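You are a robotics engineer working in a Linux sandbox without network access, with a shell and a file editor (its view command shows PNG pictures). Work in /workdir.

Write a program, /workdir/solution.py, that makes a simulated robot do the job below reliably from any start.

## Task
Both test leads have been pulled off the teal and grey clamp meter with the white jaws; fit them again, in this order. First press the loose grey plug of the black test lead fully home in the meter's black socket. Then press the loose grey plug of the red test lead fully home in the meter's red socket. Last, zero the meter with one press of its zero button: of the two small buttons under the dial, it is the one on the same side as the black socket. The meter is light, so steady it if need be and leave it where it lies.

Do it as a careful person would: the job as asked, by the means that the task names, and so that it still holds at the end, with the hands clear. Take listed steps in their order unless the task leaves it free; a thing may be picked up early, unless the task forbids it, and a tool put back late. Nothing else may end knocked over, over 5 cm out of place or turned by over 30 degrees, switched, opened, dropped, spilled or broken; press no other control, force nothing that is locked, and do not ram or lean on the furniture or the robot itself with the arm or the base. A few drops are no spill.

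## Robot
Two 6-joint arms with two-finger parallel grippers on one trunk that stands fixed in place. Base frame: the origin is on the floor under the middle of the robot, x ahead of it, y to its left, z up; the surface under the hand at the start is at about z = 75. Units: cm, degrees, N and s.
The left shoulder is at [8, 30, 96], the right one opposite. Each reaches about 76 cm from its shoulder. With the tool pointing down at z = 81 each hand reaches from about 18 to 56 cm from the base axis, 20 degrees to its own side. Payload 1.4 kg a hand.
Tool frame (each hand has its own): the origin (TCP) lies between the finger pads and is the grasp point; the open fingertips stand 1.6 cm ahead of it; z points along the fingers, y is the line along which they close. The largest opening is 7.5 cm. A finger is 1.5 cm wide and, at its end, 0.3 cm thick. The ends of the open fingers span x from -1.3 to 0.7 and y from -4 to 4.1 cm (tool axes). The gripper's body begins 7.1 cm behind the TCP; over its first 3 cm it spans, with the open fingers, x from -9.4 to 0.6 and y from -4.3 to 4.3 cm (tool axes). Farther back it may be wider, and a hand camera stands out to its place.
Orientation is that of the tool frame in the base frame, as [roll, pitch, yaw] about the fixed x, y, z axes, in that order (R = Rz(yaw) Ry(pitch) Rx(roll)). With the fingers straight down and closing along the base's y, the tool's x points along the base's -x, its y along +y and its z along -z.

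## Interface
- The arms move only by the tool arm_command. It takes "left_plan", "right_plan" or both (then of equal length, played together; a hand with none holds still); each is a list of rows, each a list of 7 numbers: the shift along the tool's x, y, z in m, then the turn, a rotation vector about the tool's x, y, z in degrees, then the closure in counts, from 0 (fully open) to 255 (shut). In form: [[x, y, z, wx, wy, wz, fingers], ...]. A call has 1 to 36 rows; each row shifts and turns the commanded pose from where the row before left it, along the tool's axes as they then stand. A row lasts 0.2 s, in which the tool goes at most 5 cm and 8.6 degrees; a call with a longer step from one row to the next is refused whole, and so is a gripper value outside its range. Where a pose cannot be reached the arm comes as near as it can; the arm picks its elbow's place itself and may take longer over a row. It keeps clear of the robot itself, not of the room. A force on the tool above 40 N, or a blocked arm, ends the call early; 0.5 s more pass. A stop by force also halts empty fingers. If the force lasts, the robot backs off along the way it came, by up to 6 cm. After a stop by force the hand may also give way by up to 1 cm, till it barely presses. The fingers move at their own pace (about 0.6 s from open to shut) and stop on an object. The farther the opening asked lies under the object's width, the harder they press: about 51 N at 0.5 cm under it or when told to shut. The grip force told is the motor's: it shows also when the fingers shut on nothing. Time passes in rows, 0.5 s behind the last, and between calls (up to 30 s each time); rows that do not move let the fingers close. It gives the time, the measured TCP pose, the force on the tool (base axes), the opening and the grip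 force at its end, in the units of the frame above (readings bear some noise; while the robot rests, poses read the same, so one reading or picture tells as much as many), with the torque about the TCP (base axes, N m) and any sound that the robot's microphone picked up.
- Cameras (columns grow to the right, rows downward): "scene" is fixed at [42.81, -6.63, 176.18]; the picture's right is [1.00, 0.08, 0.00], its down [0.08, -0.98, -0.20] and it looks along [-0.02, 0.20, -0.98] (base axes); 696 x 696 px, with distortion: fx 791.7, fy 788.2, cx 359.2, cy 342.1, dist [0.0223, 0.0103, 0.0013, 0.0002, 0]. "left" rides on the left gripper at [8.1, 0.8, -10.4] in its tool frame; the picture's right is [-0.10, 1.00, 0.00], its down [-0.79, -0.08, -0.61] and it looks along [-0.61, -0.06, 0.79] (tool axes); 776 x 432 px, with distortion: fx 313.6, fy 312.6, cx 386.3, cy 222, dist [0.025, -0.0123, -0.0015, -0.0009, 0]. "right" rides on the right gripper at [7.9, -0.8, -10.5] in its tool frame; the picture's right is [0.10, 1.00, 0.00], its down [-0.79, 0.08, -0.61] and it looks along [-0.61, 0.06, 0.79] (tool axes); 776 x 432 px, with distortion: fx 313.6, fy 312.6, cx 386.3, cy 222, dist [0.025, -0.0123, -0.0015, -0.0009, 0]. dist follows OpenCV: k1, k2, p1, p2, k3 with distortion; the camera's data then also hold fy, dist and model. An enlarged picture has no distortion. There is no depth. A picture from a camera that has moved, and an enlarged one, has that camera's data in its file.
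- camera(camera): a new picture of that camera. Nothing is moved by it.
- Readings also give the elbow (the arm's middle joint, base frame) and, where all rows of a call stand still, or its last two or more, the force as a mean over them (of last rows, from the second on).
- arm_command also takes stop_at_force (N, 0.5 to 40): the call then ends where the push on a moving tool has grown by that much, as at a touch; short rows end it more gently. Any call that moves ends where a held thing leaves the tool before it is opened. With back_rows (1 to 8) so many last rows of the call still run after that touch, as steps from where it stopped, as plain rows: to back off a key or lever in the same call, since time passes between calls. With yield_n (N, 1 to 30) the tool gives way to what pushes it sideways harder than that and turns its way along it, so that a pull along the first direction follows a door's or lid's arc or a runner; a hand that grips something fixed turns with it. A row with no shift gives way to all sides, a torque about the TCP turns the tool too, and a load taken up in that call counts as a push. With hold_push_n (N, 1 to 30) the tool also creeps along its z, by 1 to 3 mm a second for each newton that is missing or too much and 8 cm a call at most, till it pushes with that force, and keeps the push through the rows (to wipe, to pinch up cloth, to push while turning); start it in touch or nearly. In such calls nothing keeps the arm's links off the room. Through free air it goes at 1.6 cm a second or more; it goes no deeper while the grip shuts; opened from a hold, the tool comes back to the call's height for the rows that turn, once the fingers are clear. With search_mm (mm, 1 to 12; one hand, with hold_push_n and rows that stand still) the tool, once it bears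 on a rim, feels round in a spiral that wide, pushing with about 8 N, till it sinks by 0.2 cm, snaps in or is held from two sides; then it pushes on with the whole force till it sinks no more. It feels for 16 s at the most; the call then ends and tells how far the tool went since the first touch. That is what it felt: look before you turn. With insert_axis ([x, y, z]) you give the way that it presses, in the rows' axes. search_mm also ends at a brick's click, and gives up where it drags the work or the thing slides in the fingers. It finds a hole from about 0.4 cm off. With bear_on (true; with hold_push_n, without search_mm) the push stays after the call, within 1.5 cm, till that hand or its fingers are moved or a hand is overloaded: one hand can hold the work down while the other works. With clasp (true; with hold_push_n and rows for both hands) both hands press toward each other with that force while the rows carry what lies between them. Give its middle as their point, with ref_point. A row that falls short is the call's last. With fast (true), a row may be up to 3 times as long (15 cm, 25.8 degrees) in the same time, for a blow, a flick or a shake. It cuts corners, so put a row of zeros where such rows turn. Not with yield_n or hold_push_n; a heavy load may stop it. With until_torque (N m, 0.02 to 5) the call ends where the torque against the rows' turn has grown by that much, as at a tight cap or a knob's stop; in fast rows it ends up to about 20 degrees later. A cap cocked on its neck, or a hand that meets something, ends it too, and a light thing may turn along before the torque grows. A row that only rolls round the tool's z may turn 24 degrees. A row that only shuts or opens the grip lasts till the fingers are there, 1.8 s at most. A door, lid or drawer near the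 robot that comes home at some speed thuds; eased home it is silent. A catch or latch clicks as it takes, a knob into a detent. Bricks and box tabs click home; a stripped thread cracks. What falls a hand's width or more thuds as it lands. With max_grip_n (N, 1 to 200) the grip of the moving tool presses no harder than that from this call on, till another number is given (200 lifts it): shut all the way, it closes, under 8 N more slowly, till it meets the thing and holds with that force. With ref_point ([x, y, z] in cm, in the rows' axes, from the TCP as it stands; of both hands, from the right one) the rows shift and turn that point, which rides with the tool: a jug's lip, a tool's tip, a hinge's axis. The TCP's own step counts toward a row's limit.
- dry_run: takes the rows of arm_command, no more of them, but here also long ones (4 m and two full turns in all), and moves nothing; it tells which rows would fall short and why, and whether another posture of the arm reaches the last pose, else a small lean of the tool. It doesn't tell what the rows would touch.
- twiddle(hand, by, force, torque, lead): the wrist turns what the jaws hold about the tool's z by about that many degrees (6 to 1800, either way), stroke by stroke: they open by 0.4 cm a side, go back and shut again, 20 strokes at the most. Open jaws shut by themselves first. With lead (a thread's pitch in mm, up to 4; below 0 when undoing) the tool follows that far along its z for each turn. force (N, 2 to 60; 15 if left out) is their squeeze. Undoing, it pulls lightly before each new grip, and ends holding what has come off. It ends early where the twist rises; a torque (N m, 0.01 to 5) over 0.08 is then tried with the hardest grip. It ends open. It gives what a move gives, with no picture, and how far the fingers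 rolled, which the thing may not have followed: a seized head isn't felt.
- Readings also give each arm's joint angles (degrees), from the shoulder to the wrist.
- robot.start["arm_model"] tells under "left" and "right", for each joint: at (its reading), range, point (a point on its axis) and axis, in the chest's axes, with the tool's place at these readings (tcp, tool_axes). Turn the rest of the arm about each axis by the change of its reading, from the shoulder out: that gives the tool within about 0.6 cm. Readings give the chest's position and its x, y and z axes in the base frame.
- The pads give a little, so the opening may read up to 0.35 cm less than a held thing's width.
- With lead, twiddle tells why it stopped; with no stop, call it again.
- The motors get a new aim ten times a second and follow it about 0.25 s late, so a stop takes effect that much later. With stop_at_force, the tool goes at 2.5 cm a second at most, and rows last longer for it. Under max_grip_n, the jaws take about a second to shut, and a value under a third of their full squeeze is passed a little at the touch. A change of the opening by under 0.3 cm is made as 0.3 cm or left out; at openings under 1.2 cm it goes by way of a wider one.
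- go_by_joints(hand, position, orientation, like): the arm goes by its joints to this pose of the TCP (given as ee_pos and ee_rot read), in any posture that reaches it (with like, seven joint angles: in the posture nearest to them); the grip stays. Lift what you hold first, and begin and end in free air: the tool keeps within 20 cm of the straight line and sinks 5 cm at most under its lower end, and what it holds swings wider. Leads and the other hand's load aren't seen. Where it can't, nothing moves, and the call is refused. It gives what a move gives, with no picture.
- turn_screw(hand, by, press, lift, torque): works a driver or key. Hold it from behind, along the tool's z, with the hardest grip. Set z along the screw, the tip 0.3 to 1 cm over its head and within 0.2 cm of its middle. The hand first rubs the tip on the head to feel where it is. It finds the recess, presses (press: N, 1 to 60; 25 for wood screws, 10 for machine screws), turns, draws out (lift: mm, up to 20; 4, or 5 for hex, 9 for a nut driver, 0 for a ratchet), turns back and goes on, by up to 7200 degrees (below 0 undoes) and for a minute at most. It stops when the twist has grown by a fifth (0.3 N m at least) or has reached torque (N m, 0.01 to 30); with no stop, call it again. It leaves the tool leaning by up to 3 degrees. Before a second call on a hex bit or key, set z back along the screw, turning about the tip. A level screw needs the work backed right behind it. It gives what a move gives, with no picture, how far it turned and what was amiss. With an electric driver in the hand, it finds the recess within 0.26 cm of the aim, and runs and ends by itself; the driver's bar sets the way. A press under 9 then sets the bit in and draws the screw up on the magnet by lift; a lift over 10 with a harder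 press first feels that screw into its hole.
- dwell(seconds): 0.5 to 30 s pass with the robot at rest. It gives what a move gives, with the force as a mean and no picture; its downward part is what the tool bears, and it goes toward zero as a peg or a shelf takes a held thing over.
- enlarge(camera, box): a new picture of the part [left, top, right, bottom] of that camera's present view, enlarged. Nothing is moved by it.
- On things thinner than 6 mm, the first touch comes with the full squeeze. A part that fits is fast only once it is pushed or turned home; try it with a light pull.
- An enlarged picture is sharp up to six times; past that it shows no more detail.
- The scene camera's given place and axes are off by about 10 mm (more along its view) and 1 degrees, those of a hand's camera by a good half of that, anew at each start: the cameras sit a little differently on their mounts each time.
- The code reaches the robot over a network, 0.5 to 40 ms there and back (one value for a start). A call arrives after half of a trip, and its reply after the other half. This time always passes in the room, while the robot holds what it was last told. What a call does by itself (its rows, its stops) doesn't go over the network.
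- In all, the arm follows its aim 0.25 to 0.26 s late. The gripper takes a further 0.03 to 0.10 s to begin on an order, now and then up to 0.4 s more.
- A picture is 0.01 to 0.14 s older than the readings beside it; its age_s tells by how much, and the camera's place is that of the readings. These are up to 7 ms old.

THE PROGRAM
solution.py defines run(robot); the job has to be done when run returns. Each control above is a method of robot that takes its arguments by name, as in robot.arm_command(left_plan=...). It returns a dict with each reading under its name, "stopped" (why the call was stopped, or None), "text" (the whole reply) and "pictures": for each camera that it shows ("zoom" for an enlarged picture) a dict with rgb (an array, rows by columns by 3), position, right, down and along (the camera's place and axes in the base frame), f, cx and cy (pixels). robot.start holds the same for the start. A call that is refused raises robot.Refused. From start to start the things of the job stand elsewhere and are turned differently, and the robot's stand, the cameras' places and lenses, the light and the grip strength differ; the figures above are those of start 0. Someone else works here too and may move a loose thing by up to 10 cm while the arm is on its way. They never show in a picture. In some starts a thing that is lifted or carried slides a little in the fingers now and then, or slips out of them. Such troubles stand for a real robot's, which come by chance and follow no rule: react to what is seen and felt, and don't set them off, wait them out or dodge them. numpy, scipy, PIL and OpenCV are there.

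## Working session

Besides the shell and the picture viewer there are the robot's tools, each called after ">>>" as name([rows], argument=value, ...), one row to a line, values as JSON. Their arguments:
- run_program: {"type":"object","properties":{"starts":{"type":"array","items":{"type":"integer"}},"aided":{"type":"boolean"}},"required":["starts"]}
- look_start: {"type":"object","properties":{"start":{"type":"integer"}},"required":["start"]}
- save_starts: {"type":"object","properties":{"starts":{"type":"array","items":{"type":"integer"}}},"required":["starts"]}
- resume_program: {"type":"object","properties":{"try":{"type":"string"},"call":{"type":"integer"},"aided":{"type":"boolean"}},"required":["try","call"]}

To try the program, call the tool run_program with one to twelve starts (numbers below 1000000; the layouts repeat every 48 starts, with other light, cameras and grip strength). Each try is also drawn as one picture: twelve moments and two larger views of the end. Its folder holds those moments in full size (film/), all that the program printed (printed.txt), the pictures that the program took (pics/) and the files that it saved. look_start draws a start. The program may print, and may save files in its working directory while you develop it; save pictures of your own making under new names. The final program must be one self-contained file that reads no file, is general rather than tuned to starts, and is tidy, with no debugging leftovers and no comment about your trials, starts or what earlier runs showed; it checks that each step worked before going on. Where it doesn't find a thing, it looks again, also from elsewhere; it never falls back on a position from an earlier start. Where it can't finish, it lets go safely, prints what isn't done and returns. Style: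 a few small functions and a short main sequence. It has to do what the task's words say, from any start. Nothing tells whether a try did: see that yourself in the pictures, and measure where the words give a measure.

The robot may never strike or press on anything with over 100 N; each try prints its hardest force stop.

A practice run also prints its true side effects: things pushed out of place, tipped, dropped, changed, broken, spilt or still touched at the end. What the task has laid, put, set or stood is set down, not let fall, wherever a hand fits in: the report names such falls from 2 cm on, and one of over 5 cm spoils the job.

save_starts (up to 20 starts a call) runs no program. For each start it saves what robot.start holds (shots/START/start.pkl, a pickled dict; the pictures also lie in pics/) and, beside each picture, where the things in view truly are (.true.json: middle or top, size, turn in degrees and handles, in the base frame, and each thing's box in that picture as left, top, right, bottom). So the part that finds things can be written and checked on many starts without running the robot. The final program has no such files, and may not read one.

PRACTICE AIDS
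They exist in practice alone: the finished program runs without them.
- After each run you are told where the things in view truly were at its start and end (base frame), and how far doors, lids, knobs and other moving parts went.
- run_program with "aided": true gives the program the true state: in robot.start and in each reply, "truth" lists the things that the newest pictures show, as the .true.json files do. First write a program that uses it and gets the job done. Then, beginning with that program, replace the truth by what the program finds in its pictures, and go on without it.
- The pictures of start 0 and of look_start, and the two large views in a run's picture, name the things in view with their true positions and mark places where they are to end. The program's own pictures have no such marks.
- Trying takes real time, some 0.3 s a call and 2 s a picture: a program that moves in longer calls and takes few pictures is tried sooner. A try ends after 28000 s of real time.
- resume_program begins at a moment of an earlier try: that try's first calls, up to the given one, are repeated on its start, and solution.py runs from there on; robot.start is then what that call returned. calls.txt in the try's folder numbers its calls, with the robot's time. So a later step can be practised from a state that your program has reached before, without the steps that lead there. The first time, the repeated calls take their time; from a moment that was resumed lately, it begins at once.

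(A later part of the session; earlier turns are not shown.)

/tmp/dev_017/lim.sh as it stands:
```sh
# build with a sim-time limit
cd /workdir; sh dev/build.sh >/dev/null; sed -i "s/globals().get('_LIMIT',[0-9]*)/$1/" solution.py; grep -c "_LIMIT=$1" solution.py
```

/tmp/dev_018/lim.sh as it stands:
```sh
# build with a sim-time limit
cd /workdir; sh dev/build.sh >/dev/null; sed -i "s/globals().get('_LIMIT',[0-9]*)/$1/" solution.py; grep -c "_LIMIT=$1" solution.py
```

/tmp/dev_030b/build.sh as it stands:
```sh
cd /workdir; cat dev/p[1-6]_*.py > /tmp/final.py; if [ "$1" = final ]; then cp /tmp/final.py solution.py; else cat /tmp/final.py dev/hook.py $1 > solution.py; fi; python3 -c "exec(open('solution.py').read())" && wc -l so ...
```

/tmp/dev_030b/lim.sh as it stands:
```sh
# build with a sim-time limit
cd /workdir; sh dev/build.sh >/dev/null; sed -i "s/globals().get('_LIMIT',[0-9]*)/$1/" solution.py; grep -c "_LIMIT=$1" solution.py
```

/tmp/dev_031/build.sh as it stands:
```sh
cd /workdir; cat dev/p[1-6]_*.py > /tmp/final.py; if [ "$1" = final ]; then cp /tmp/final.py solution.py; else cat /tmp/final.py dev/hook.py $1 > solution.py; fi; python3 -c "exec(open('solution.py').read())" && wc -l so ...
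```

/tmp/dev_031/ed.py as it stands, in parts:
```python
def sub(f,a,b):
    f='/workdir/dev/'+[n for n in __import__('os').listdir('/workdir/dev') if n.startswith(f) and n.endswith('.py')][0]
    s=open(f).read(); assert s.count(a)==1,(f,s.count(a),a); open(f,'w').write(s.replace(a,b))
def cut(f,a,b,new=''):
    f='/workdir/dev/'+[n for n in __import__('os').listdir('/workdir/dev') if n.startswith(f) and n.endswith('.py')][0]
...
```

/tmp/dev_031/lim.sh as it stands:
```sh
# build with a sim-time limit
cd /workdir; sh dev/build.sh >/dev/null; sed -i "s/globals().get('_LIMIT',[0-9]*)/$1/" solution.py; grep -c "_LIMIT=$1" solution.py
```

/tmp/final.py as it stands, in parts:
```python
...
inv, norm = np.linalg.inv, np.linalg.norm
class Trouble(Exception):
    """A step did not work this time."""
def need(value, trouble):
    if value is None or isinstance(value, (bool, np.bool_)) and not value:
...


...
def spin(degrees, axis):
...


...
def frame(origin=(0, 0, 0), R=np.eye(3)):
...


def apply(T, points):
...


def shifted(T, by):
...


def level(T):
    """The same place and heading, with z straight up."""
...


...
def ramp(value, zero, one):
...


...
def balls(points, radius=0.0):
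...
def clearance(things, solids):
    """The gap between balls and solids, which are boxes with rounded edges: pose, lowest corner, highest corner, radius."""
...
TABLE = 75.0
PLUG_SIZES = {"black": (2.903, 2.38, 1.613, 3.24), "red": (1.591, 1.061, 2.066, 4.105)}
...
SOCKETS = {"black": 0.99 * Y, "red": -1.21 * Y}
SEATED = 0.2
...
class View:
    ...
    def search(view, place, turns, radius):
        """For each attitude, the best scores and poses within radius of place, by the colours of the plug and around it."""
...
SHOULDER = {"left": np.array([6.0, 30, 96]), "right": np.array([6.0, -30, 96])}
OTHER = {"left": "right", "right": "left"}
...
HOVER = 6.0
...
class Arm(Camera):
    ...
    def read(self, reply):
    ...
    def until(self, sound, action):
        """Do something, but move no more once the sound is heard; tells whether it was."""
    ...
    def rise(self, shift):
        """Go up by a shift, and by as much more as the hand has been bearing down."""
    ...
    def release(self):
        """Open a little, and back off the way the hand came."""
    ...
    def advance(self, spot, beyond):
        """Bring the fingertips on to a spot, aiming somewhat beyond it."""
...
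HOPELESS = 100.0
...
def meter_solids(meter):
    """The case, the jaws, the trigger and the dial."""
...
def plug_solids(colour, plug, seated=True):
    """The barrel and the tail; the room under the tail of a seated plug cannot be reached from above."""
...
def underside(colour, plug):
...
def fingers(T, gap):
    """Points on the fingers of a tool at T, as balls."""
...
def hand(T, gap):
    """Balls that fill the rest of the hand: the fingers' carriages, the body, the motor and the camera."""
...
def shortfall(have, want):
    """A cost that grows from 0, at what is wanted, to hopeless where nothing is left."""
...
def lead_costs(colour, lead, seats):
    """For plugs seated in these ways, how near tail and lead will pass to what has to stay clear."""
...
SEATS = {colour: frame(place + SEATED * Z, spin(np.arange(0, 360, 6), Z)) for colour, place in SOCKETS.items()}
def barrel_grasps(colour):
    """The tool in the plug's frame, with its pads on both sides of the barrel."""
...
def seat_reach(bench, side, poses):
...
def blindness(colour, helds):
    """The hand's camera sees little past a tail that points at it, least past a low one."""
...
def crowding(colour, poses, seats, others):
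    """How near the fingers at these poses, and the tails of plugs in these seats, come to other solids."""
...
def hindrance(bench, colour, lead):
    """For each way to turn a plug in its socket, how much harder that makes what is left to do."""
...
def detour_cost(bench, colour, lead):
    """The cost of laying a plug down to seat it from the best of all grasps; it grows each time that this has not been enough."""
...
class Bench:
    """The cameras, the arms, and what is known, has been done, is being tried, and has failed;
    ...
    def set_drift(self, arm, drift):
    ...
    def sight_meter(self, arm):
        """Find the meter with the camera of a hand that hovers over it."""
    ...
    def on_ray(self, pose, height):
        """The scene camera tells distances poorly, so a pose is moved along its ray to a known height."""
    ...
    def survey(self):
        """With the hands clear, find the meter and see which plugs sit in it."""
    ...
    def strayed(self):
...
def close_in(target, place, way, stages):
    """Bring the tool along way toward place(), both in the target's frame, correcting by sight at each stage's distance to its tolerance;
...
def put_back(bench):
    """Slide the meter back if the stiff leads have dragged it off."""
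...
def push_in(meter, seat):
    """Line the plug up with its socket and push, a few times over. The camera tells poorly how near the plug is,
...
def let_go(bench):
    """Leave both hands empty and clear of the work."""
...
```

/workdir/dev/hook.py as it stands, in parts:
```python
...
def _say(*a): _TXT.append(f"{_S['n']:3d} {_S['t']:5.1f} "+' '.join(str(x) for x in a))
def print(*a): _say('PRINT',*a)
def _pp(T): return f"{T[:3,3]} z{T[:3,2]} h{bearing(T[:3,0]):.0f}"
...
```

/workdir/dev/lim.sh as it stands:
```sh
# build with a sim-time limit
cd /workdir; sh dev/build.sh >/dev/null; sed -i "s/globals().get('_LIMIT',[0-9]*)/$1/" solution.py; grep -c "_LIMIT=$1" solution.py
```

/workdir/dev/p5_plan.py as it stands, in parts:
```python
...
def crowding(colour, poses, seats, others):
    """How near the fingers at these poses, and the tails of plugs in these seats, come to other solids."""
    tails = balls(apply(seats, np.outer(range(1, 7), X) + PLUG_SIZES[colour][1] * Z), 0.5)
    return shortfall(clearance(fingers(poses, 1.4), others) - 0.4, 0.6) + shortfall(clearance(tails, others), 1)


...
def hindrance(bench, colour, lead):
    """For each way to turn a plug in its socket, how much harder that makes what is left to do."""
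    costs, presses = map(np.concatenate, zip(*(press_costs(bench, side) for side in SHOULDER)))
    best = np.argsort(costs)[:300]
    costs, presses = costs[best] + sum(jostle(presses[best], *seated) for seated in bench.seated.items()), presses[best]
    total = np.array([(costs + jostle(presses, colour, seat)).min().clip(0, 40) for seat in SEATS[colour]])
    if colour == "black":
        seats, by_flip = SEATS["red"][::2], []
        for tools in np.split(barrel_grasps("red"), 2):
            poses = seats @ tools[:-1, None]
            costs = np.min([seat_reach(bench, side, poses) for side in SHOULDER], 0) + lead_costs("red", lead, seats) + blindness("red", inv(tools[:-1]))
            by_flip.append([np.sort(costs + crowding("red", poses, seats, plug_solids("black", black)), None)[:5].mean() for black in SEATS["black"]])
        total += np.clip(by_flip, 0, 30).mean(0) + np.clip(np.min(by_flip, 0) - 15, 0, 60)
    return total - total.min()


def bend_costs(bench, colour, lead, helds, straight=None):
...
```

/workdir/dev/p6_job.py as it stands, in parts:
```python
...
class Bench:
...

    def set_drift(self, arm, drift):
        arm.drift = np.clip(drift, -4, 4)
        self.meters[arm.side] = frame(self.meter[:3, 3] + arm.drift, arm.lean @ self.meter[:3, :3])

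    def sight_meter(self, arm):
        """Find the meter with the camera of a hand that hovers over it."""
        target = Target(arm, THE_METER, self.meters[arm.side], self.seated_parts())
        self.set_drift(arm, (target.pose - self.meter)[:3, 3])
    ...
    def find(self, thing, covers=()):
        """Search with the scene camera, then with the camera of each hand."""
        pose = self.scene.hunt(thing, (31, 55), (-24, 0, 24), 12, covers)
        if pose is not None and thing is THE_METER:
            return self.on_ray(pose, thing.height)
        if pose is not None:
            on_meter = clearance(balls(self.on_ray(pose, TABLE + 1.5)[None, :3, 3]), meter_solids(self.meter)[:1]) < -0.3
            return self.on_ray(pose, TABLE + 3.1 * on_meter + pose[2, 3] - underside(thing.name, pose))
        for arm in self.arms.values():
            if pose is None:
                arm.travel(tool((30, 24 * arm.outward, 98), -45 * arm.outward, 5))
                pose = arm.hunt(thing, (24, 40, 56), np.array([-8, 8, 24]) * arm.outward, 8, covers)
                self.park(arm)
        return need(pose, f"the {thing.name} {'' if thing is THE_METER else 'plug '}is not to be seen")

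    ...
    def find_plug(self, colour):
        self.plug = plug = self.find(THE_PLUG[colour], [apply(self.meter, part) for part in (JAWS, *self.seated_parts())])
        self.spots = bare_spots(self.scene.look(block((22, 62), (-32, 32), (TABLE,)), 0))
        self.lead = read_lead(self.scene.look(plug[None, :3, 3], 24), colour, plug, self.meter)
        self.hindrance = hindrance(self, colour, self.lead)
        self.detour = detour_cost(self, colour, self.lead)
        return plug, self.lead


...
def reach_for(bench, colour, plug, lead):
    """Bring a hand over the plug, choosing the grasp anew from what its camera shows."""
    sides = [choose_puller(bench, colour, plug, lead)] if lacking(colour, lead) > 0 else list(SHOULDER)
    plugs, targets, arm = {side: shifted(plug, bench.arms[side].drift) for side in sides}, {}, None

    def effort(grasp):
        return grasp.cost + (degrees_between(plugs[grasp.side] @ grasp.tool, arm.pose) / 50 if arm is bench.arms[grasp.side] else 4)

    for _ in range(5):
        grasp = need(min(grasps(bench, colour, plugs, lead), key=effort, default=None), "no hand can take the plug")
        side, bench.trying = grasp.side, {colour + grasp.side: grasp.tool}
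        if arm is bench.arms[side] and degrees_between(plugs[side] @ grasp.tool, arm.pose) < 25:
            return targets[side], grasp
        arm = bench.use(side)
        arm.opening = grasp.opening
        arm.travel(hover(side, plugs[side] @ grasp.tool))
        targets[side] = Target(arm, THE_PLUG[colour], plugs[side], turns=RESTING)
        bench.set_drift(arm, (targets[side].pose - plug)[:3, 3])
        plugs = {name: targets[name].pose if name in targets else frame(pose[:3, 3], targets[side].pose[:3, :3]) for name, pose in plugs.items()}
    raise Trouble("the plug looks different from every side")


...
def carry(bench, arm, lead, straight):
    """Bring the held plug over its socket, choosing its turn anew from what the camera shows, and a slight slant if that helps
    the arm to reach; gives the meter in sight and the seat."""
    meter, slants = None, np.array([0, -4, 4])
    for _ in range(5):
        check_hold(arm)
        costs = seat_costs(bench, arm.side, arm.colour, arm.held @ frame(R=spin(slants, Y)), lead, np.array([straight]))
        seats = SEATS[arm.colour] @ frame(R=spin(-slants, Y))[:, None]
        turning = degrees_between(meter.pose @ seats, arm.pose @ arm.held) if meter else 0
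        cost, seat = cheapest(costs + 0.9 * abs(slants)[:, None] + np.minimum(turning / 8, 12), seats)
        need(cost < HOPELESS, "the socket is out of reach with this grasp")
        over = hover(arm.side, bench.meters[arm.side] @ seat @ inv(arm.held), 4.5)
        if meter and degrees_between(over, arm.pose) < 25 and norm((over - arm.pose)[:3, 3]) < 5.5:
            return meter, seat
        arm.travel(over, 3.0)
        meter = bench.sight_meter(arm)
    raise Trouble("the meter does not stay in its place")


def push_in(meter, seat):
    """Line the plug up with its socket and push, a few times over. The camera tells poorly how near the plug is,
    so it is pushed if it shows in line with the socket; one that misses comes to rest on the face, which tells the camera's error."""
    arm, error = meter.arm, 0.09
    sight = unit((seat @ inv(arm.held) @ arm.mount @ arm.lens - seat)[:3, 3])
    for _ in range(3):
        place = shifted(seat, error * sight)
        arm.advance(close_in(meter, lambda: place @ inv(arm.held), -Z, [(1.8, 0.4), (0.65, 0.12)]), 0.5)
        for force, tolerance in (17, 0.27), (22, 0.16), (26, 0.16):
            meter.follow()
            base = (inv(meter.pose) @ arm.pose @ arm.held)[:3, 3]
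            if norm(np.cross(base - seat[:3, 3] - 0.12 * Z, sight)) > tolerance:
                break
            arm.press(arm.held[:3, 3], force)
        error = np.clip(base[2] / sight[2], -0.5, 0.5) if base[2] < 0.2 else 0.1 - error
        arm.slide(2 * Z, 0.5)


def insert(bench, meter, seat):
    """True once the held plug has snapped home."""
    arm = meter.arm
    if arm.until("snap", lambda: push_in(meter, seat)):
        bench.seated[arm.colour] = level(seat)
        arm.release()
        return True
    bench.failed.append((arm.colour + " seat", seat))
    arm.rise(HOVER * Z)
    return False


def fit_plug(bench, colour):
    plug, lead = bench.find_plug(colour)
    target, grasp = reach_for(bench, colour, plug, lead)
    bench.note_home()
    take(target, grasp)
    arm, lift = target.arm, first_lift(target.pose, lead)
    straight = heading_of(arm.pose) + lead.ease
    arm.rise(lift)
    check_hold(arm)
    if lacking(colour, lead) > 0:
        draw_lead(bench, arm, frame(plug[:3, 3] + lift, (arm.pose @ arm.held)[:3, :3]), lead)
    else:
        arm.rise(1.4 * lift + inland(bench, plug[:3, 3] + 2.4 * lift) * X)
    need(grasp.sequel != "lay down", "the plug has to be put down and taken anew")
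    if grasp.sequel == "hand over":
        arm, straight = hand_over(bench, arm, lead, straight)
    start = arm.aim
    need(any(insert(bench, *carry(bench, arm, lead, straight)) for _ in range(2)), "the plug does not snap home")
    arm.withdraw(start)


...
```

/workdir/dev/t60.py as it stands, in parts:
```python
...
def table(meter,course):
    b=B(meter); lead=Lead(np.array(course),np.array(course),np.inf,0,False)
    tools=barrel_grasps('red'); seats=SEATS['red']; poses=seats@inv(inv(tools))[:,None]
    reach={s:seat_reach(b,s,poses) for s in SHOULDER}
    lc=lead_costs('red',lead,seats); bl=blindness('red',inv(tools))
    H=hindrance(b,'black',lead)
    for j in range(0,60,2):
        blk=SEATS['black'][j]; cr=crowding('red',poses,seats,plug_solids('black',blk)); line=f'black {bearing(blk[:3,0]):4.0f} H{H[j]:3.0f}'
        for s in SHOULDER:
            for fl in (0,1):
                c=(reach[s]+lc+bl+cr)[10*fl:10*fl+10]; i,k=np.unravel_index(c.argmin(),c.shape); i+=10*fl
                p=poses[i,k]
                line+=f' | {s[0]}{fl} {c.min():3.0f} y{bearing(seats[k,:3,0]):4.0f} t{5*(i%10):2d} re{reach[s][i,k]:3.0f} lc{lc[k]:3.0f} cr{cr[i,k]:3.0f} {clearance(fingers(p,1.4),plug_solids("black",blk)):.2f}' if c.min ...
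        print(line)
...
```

View /workdir/viz/a.png

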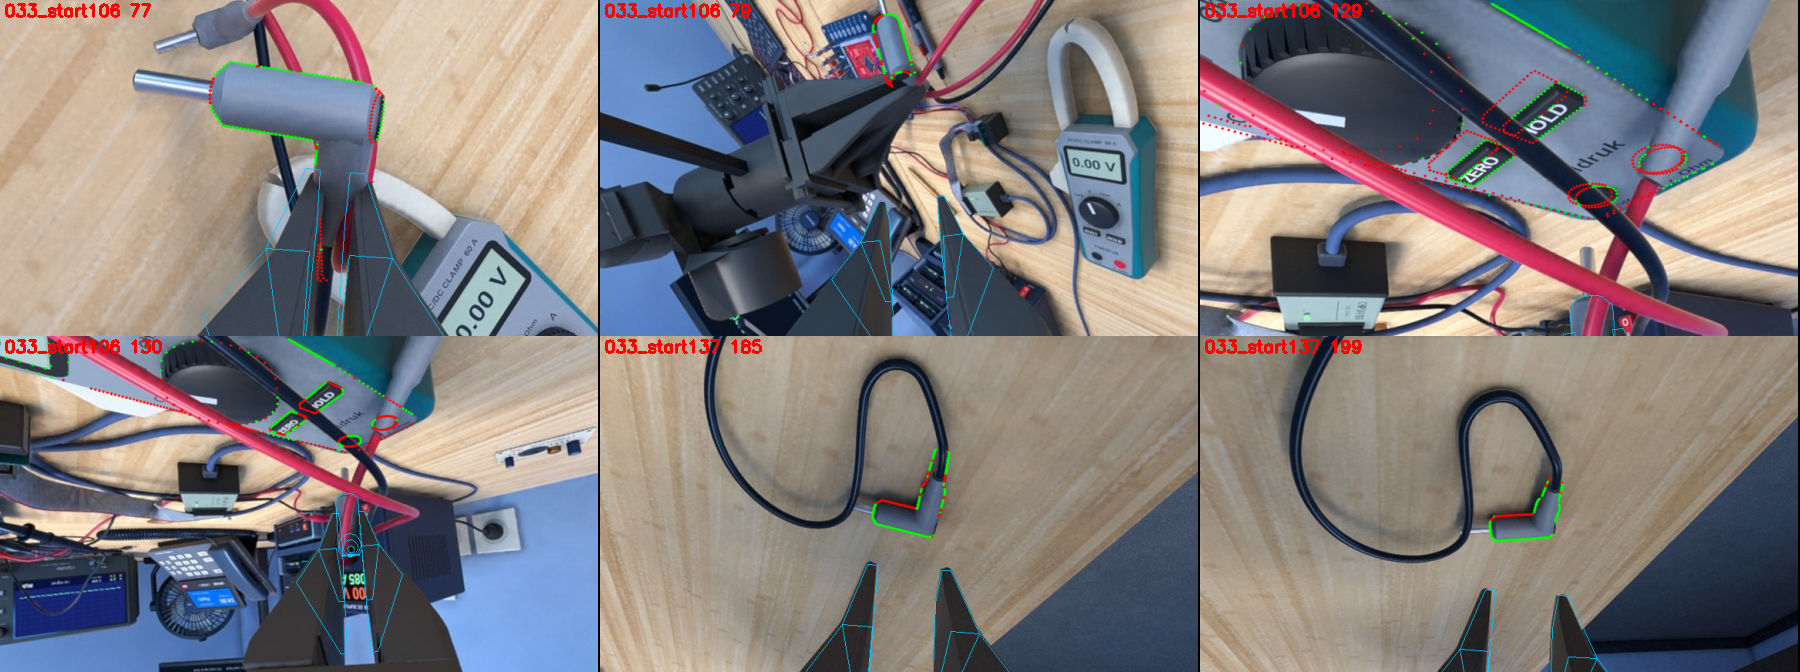

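```bash
cd /workdir; cat > dev/t66.py <<'E'
import re,glob,numpy as np
P=[]
for d in sorted(glob.glob('runs/0[23]*_start*')):
    try: L=open(d+'/log.txt').read().split('\n')
    except: continue
    D={}
    for l in L:
        m=re.search(r'PLUG \w+ \[(.*?)\]',l)
        if m: p=np.array(m[1].split(),float)
        m=re.search(r'GRASP (\w+) [a-z ]+\[(.*?)\]',l)
        if m: D.setdefault(m[1],np.array(m[2].split(),float)-p)
    if len(D)==2 and max(abs(np.r_[D['left'],D['right']]))<4: P.append((D['left'],D['right']))
P=np.array(P); print(len(P),P.mean(0).round(2),P.std(0).round(2),[np.corrcoef(P[:,0,k],P[:,1,k])[0,1].round(2) for k in range(3)])
E
python3 dev/t66.py; cat dev/ed.py
```

```text
31 [[-0.44 -0.6   0.33]
 [-0.45  0.    0.53]] [[1.24 1.16 0.52]
 [1.2  1.31 0.4 ]] [np.float64(0.92), np.float64(0.71), np.float64(-0.58)]
def sub(f,a,b):
    f='/workdir/dev/'+[n for n in __import__('os').listdir('/workdir/dev') if n.startswith(f) and n.endswith('.py')][0]
    s=open(f).read(); assert s.count(a)==1,(f,s.count(a),a); open(f,'w').write(s.replace(a,b))
def cut(f,a,b,new=''):
    f='/workdir/dev/'+[n for n in __import__('os').listdir('/workdir/dev') if n.startswith(f) and n.endswith('.py')][0]
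    s=open(f).read(); i=s.index(a); j=s.index(b,i) if b else len(s); open(f,'w').write(s[:i]+new+s[j:]); return s[i:j]
```

```bash
cd /workdir; cp -r dev /tmp/dev_033; cat > /tmp/e.py <<'E'
exec(open('/workdir/dev/ed.py').read())
sub('p5_','''    tails = balls(apply(seats, np.outer(range(1, 7), X) + PLUG_SIZES[colour][1] * Z), 0.5)
    return shortfall(clearance(fingers(poses, 1.4), others) - 0.4, 0.6) + shortfall(clearance(tails, others), 1)
''','''    tails, room = balls(apply(seats, np.outer(range(1, 7), X) + PLUG_SIZES[colour][1] * Z), 0.5), clearance(fingers(poses, 1.4), others)
    return 1.5 * shortfall(room - 0.15, 0.85) + 30 * ramp(room, 0.5, 0.15) ** 2 + shortfall(clearance(tails, others), 1)
''')
cut('p5_','''    if colour == "black":
        seats, by_flip''','''    return total - total.min()''','''    if colour == "black":
        seats, by_flip = SEATS["red"], []
        for tools in np.split(barrel_grasps("red"), 2):
            poses = seats @ tools[:-1, None]
            costs = np.min([seat_reach(bench, side, poses) for side in SHOULDER], 0) + lead_costs("red", lead, seats) + blindness("red", inv(tools[:-1]))
            best = np.unravel_index(np.argsort(costs, None)[:200], costs.shape)
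            costs = costs[best].clip(max=60) + np.array([crowding("red", poses[best], seats[best[1]], plug_solids("black", black)) for black in SEATS["black"]])
            by_flip.append(np.sort(costs)[:, :6].clip(max=90).mean(1))
        total += np.clip(by_flip, 0, 30).mean(0) + np.maximum(np.min(by_flip, 0) - 15, 0)
''')
sub('p6_','''    def set_drift(self, arm, drift):
        arm.drift = np.clip(drift, -4, 4)
        self.meters[arm.side] = frame(self.meter[:3, 3] + arm.drift, arm.lean @ self.meter[:3, :3])
''','''    def set_drift(self, arm, drift):
        """Most of a drift along the bench is the scene camera's error, so it also holds for an arm that has seen nothing yet."""
        arm.drift, other = np.clip(drift, -4, 4), self.arms[OTHER[arm.side]]
        self.meters[arm.side] = frame(self.meter[:3, 3] + arm.drift, arm.lean @ self.meter[:3, :3])
        if arm.drift[:2].any() and not other.drift.any():
            self.set_drift(other, arm.drift * [0.9, 0.7, 0])
''')
sub('p6_','''        self.hindrance = hindrance(self, colour, self.lead)
        self.detour = detour_cost(self, colour, self.lead)
        return plug, self.lead
''','''        self.look_ahead(colour)
        return plug, self.lead

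    def look_ahead(self, colour):
        self.hindrance = hindrance(self, colour, self.lead)
        self.detour = detour_cost(self, colour, self.lead)
''')
sub('p6_','''            return self.on_ray(pose, TABLE + 3.1 * on_meter + pose[2, 3] - underside(thing.name, pose))
''','''            raised = underside(thing.name, pose) - TABLE - 3.1 * on_meter
            return pose if raised > 4 else self.on_ray(pose, pose[2, 3] - raised)
''')
sub('p6_','''        bench.set_drift(arm, (targets[side].pose - plug)[:3, 3])
        plugs = {name: targets[name].pose if name in targets else frame(pose[:3, 3], targets[side].pose[:3, :3]) for name, pose in plugs.items()}
''','''        seen = targets[side].pose
        if abs(seen[2, 3] - plug[2, 3]) > 2.5:
            plug = bench.on_ray(plug, seen[2, 3] - arm.drift[2])
        bench.set_drift(arm, (seen - plug)[:3, 3])
        bench.look_ahead(colour)
        plugs = {name: targets[name].pose if name in targets else frame(plug[:3, 3] + bench.arms[name].drift, seen[:3, :3]) for name in sides}
''')
sub('p6_','''        need(cost < HOPELESS, "the socket is out of reach with this grasp")''','''        need(cost < min(HOPELESS, bench.detour + 30), "the socket is out of reach with this grasp")''')
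sub('p6_','''        meter = bench.sight_meter(arm)
    raise Trouble("the meter does not stay in its place")''','''        meter = bench.sight_meter(arm)
        bench.look_ahead(arm.colour)
    raise Trouble("the meter does not stay in its place")''')
E
python3 /tmp/e.py; sed -i 's/for j in range(0,60,2)/for j in range(0,60,4)/' dev/t60.py; time python3 dev/t60.py | cut -c1-16 | paste -sd' '; python3 dev/t20.py 45 44 36 10 41 17 0 9
```

```text
black    0 H 46  black   24 H 19  black   48 H  5  black   72 H  0  black   96 H  0  black  120 H  0  black  144 H  0  black  168 H  8  black -168 H 29  black -144 H 61  black -120 H 61  black  -96 H 61  black  -72 H 61  black  -48 H 57  black  -24 H 20   black    0 H 46  black   24 H 11  black   48 H  3  black   72 H  0  black   96 H  0  black  120 H  0  black  144 H  0  black  168 H  6  black -168 H 19  black -144 H 70  black -120 H 72  black  -96 H 72  black  -72 H 72  black  -48 H 69  black  -24 H 15 
45 | b l0 e-145 D39 39 l lay  t-0 r0 seat 126 y138 t5 f0 b-0 | r l0 e-64 D53 20 r seat t35 r0 seat 19 y168 t30 f1 b-53 | z 3 r t22 17s
44 | b l0 e-180 D40 PIN14/1 9 r seat t25 r0 PULL 22 x18 turn25 [-3.  3.  3.] seat 2 y108 t24 f1 b-60 | r l20 e-38 D63 32 r seat t35 r20 seat 27 y162 t34 f1 b-78 | z 4 r t23 17s
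36 | b l20 e-129 D38 13 l seat t42 r0 seat 12 y174 t47 f0 b-34 | r l0 e29 D51 18 r seat t30 r0 seat 16 y180 t28 f1 b-91 | z 2 r t18 4s
10 | b l0 e26 D53 53 l lay  t10 r0 seat 127 y84 t10 f1 b-88 | r l0 e98 D55 45 l seat t40 r0 seat 44 y-18 t42 f1 b26 | z 9 l t40 16s
41 | b l0 e-62 D47 PIN8/20 15 r seat t35 r0 PULL 20 x7 turn37 [ 19. -23.   7.] seat 14 y60 t36 f1 b-74 | r l0 e61 D54 28 r seat t35 r0 seat 26 y-168 t36 f0 b171 | z 4 r t25 18s
17 | b l0 e-128 D41 32 r seat t-0 r0 seat 29 y162 t2 f0 b-272 | r l0 e-175 D41 PIN5/9 9 r seat t-0 r0 PULL 9 x1 turn74 [-11.  -4.  10.] seat 8 y-60 t-2 f0 b-67 | z 2 r t18 19s
 0 | b l0 e32 D41 8 r seat t40 r0 seat 7 y78 t38 f0 b-12 | r l0 e-1 D47 10 l seat t30 r0 seat 9 y180 t27 f1 b-117 | z 7 l t13 4s
 9 | b l0 e36 D50 13 r seat t35 r0 seat 12 y180 t32 f1 b-21 | r l0 e-27 D50 13 r seat t35 r0 seat 12 y-168 t32 f1 b-21 | z 14 l t52 4s
real	0m7.368s
user	0m6.711s
sys	0m0.826s
```

```bash
cd /workdir; cat > /tmp/e.py <<'E'
exec(open('/workdir/dev/ed.py').read())
sub('p6_','''    for _ in range(3):
        place = shifted(seat, error * sight)
        arm.advance(close_in(meter, lambda: place @ inv(arm.held), -Z, [(1.8, 0.4), (0.65, 0.12)]), 0.5)
''','''
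    def place():
        pose = shifted(seat, error * sight) @ inv(arm.held)
        need(clearance(hand(pose, 1), meter_solids(np.eye(4))) > -0.3, "the plug has turned so that the hand would touch the meter")
        return pose

    for _ in range(3):
        arm.advance(close_in(meter, place, -Z, [(1.8, 0.4), (0.65, 0.12)]), 0.5)
''')
cut('p6_','''    arm = meter.arm
    if arm.until("snap"''','''def fit_plug''','''    arm = meter.arm
    try:
        need(arm.until("snap", lambda: push_in(meter, seat)), "it does not snap home")
    except Trouble as trouble:
        print(f"Lifting the plug again: {trouble}.")
        bench.failed.append((arm.colour + " seat", seat))
        arm.rise(HOVER * Z)
        return False
    bench.seated[arm.colour] = level(seat)
    arm.release()
    return True


''')
sub('p6_','''"the plug does not snap home")
    arm.withdraw''','''"the plug is not in yet")
    arm.withdraw''')
E
python3 /tmp/e.py; cat > /tmp/pb.py <<'E'

_LIMIT=150
def _run(robot):
    bench=Bench(robot); bench.survey(); m=bench.meter; sgn=1 if m[1,3]>0 else -1
    bench.home=shifted(m@frame(9.8*X,spin(15*sgn,Z))@frame(-9.8*X),np.array([-2.5,-3.0*sgn,0]))
    _say('HOME',_pp(bench.home),bench.strayed())
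    for _ in range(3):
        try:
            if not bench.strayed(): break
            put_back(bench)
        except Trouble as t:
            print(t); bench.failed+=bench.trying.items()
        bench.trying={}; let_go(bench); bench.survey()
E
sh dev/build.sh /tmp/pb.py; python3 - <<'E'
exec(open('/workdir/dev/dbg.py').read())
held=inv(barrel_grasps('black'))
for yaw in (180,126,90):
    seat=frame(SOCKETS['black']+SEATED*Z,spin(yaw,Z))
    print(yaw,[round(float(clearance(hand(seat@frame(R=spin(-a,Y))@inv(held[9]),1),meter_solids(np.eye(4)))),1) for a in (-5,0,3,5,9)])
E
```

```text
1775 solution.py
180 [3.7, 2.5, 1.8, 1.3, 0.4]
126 [5.1, 4.7, 4.5, 4.3, 4.0]
90 [5.4, 5.1, 4.9, 4.8, 4.5]
```

>>> run_program(starts=[4,9,22])

```text
start 4: the program ran to its end; ended at 40 s after 29 calls; force stops 0; side effects: none; picture: runs/036_start4/film.png
truly, at the start (base frame, cm): black meter plug middle [34.4, 10.6, 76.4], turned -157.0 degrees; clamp meter middle [57.5, 0.9, 76.5], turned -96.0 degrees; red meter plug middle [31.0, -2.1, 75.6], turned 41.0 degrees; meter zero button middle [51.2, 2.6, 78.1], slid to -0.0 (shut 0.0, open 0.1); needle post six middle [39.5, -35.5, 78.7], turned to 0.0 degrees (shut 0.0, open 25.0); needle post seven middle [38.1, -35.4, 78.7], turned to 0.0 degrees (shut 0.0, open 25.0); probe needle four middle [42.2, -35.4, 78.9], slid to 0.0 (shut 0.0, open 1.2); needle point three middle [44.6, -33.0, 78.8], turned to 0.2 degrees (shut 0.0, open -6.0); needle post five middle [40.9, -35.5, 78.7], turned to 0.0 degrees (shut 0.0, open 25.0); circuit board middle [43.6, -26.6, 78.6], turned 177.0 degrees; needle post four middle [42.4, -35.7, 78.7], turned to 0.0 degrees (shut 0.0, open 25.0); probe station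 middle [42.8, -30.5, 76.4], turned 176.0 degrees; board holder middle [43.6, -26.6, 77.9], turned 177.0 degrees; needle point two middle [45.9, -33.2, 78.8], turned to 0.2 degrees (shut 0.0, open -6.0); needle post three middle [43.9, -35.8, 78.7], turned to 0.0 degrees (shut 0.0, open 25.0); needle point one middle [46.9, -33.2, 78.8], turned to 0.2 degrees (shut 0.0, open -6.0)
truly, at the end (base frame, cm): black meter plug middle [34.4, 10.6, 76.4], turned -157.0 degrees; clamp meter middle [55.0, -1.0, 76.5], turned -79.0 degrees; red meter plug middle [31.0, -2.1, 75.6], turned 41.0 degrees; meter zero button middle [48.4, -1.2, 78.1], slid to -0.0 (shut 0.0, open 0.1); probe needle seven middle [36.8, -39.1, 78.9], slid to 0.0 (shut 0.0, open 1.2); probe needle six middle [38.3, -39.5, 79.0], slid to 0.0 (shut 0.0, open 1.2); probe needle five middle [39.2, -39.4, 78.9], slid to 0.0 (shut 0.0, open 1.2); red test lead middle [35.2, -52.5, 75.9]; needle post seven middle [38.1, -35.4, 78.7], turned to 0.0 degrees (shut 0.0, open 25.0); probe needle three middle [42.0, -40.6, 79.0], slid to 0.0 (shut 0.0, open 0.4); needle post six middle [39.5, -35.5, 78.7], turned to 0.0 degrees (shut 0.0, open 25.0); test lead clip middle [43.6, -41.4, 79.7], turned 176.0 degrees; needle post five middle [40.9, -35.5, 78.7], turned to 0.0 degrees (shut 0.0, open 25.0); probe needle two middle [43.8, -40.6, 79.0], slid to 0.0 (shut 0.0, open 0.4); crocodile clip lever middle [41.7, -44.0, 75.7], turned to -0.0 degrees (shut 0.0, open 20.0); probe needle four middle [42.2, -35.4, 78.9], slid to 0.0 (shut 0.0, open 1.2)
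truly, parts that move: meter zero button slides from 0 (shut) to 1 (open) mm: -0 at the start, -0 to -0 on the way, -0 at the end; needle post six turns from 0 (shut) to 25 (open) degrees: 0 at the start, 0 to 0 on the way, 0 at the end; needle post seven turns from 0 (shut) to 25 (open) degrees: 0 at the start, 0 to 0 on the way, 0 at the end; probe needle four slides from 0 (shut) to 12 (open) mm: 0 at the start, 0 to 0 on the way, 0 at the end; needle point three turns from 0 (shut) to -6 (open) degrees: 0.2 at the start, 0.2 to 0.2 on the way, 0.2 at the end; needle post five turns from 0 (shut) to 25 (open) degrees: 0 at the start, 0 to 0 on the way, 0 at the end; needle post four turns from 0 (shut) to 25 (open) degrees: 0 at the start, 0 to 0 on the way, 0 at the end; needle point two turns from 0 (shut) to -6 (open) degrees: 0.2 at the start, 0.2 to 0.2 on the way, 0.2 at the end

start 9: the program ran to its end; ended at 40 s after 26 calls; force stops 0; side effects: none; picture: runs/036_start9/film.png
truly, at the start (base frame, cm): black meter plug middle [49.1, -2.0, 76.3], turned 113.0 degrees; clamp meter middle [71.3, -4.8, 76.5], turned -77.0 degrees; red meter plug middle [37.8, -8.7, 75.7], turned -126.0 degrees; meter zero button middle [64.8, -5.2, 78.1], slid to -0.0 (shut 0.0, open 0.1); circuit board middle [48.6, -31.6, 78.6], turned 177.0 degrees; board holder middle [48.6, -31.6, 77.9], turned 177.0 degrees; needle post seven middle [43.1, -40.4, 78.7], turned to 0.0 degrees (shut 0.0, open 25.0); needle post six middle [44.5, -40.5, 78.7], turned to 0.0 degrees (shut 0.0, open 25.0); probe station middle [47.8, -35.5, 76.4], turned 176.0 degrees; red test probe middle [43.1, -23.0, 75.6], turned -87.0 degrees; needle post five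 middle [45.9, -40.5, 78.7], turned to 0.0 degrees (shut 0.0, open 25.0); probe needle four middle [47.2, -40.4, 78.9], slid to 0.0 (shut 0.0, open 1.2); needle point three middle [49.6, -38.0, 78.8], turned to 0.2 degrees (shut 0.0, open -6.0); needle post four middle [47.4, -40.7, 78.7], turned to 0.0 degrees (shut 0.0, open 25.0); black test probe middle [46.0, -21.7, 75.6], turned -85.0 degrees; needle point two middle [50.9, -38.2, 78.8], turned to 0.2 degrees (shut 0.0, open -6.0)
truly, at the end (base frame, cm): black meter plug middle [49.1, -2.0, 76.3], turned 113.0 degrees; clamp meter middle [69.1, -2.8, 76.5], turned -93.0 degrees; red meter plug middle [37.8, -8.7, 75.7], turned -126.0 degrees; meter zero button middle [62.7, -1.4, 78.1], slid to -0.0 (shut 0.0, open 0.1); probe needle seven middle [41.8, -44.1, 78.9], slid to 0.0 (shut 0.0, open 1.2); probe needle six middle [43.3, -44.5, 79.0], slid to 0.0 (shut 0.0, open 1.2); needle post seven middle [43.1, -40.4, 78.7], turned to 0.0 degrees (shut 0.0, open 25.0); probe needle five middle [44.2, -44.4, 78.9], slid to 0.0 (shut 0.0, open 1.2); needle post six middle [44.5, -40.5, 78.7], turned to 0.0 degrees (shut 0.0, open 25.0); red test lead middle [40.2, -57.5, 75.9]; needle post five middle [45.9, -40.5, 78.7], turned to 0.0 degrees (shut 0.0, open 25.0); probe needle three middle [47.0, -45.6, 79.0], slid to 0.0 (shut 0.0, open 0.4); probe needle four middle [47.2, -40.4, 78.9], slid to 0.0 (shut 0.0, open 1.2); test lead clip middle [48.6, -46.4, 79.7], turned 176.0 degrees; needle post four middle [47.4, -40.7, 78.7], turned to 0.0 degrees (shut 0.0, open 25.0); probe needle two middle [48.8, -45.6, 79.0], slid to 0.0 (shut 0.0, open 0.4)
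truly, parts that move: meter zero button slides from 0 (shut) to 1 (open) mm: -0 at the start, -0 to -0 on the way, -0 at the end; needle post seven turns from 0 (shut) to 25 (open) degrees: 0 at the start, 0 to 0 on the way, 0 at the end; needle post six turns from 0 (shut) to 25 (open) degrees: 0 at the start, 0 to 0 on the way, 0 at the end; needle post five turns from 0 (shut) to 25 (open) degrees: 0 at the start, 0 to 0 on the way, 0 at the end; probe needle four slides from 0 (shut) to 12 (open) mm: 0 at the start, 0 to 0 on the way, 0 at the end; needle point three turns from 0 (shut) to -6 (open) degrees: 0.2 at the start, 0.2 to 0.2 on the way, 0.2 at the end; needle post four turns from 0 (shut) to 25 (open) degrees: 0 at the start, 0 to 0 on the way, 0 at the end; needle point two turns from 0 (shut) to -6 (open) degrees: 0.2 at the start, 0.2 to 0.2 on the way, 0.2 at the end

start 22: the program ran to its end; ended at 45 s after 31 calls; force stops 0; side effects: none; picture: runs/036_start22/film.png
truly, at the start (base frame, cm): black meter plug middle [28.8, 22.1, 76.3], turned 158.0 degrees; clamp meter middle [43.0, 15.6, 76.7], turned -21.0 degrees; red meter plug middle [43.6, -4.6, 75.6], turned 76.0 degrees; meter zero button middle [39.6, 10.0, 78.5], slid to -0.0 (shut 0.0, open 0.1); needle point three middle [39.6, -33.0, 78.8], turned to 0.2 degrees (shut 0.0, open -6.0); needle point two middle [40.9, -33.2, 78.8], turned to 0.2 degrees (shut 0.0, open -6.0); needle point one middle [41.9, -33.2, 78.8], turned to 0.2 degrees (shut 0.0, open -6.0); circuit board middle [38.6, -26.6, 78.6], turned 177.0 degrees; probe needle four middle [37.2, -35.4, 78.9], slid to 0.0 (shut 0.0, open 1.2); board holder middle [38.6, -26.6, 77.9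], turned 177.0 degrees; needle post three middle [38.9, -35.8, 78.7], turned to 0.0 degrees (shut 0.0, open 25.0); needle post four middle [37.4, -35.7, 78.7], turned to 0.0 degrees (shut 0.0, open 25.0); probe station middle [37.8, -30.5, 76.4], turned 176.0 degrees; needle post two middle [40.4, -36.0, 78.7], turned to 0.1 degrees (shut 0.0, open 25.0); needle post five middle [35.9, -35.5, 78.7], turned to 0.0 degrees (shut 0.0, open 25.0); needle post one middle [41.8, -36.2, 78.7], turned to 0.0 degrees (shut 0.0, open 9.0)
truly, at the end (base frame, cm): black meter plug middle [28.8, 22.1, 76.3], turned 158.0 degrees; clamp meter middle [41.2, 14.5, 76.7], turned -7.0 degrees; red meter plug middle [43.6, -4.6, 75.6], turned 75.0 degrees; meter zero button middle [39.3, 8.3, 78.5], slid to -0.0 (shut 0.0, open 0.1); probe needle seven middle [31.8, -39.1, 78.9], slid to 0.0 (shut 0.0, open 1.2); probe needle six middle [33.3, -39.5, 79.0], slid to 0.0 (shut 0.0, open 1.2); probe needle five middle [34.2, -39.4, 78.9], slid to 0.0 (shut 0.0, open 1.2); probe needle three middle [37.0, -40.6, 79.0], slid to 0.0 (shut 0.0, open 0.4); red test lead middle [30.2, -52.5, 75.9]; needle post seven middle [33.1, -35.4, 78.7], turned to 0.0 degrees (shut 0.0, open 25.0); test lead clip middle [38.6, -41.4, 79.7], turned 176.0 degrees; needle post six middle [34.5, -35.5, 78.7], turned to 0.0 degrees (shut 0.0, open 25.0); probe needle two middle [38.8, -40.6, 79.0], slid to 0.0 (shut 0.0, open 0.4); needle post five middle [35.9, -35.5, 78.7], turned to 0.0 degrees (shut 0.0, open 25.0); crocodile clip lever middle [36.7, -44.0, 75.7], turned to -0.0 degrees (shut 0.0, open 20.0); probe needle four middle [37.2, -35.4, 78.9], slid to 0.0 (shut 0.0, open 1.2)
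truly, parts that move: meter zero button slides from 0 (shut) to 1 (open) mm: -0 at the start, -0 to -0 on the way, -0 at the end; needle point three turns from 0 (shut) to -6 (open) degrees: 0.2 at the start, 0.2 to 0.2 on the way, 0.2 at the end; needle point two turns from 0 (shut) to -6 (open) degrees: 0.2 at the start, 0.2 to 0.2 on the way, 0.2 at the end; needle point one turns from 0 (shut) to -6 (open) degrees: 0.2 at the start, 0.2 to 0.2 on the way, 0.2 at the end; probe needle four slides from 0 (shut) to 12 (open) mm: 0 at the start, 0 to 0 on the way, 0 at the end; needle post three turns from 0 (shut) to 25 (open) degrees: 0 at the start, 0 to 0 on the way, 0 at the end; needle post four turns from 0 (shut) to 25 (open) degrees: 0 at the start, 0 to 0 on the way, 0 at the end; needle post two turns from 0 (shut) to 25 (open) degrees: 0.1 at the start, 0.1 to 0.1 on the way, 0.1 at the end
```

```bash
cd /workdir; sh dev/lim.sh 700
```

```text
1
```

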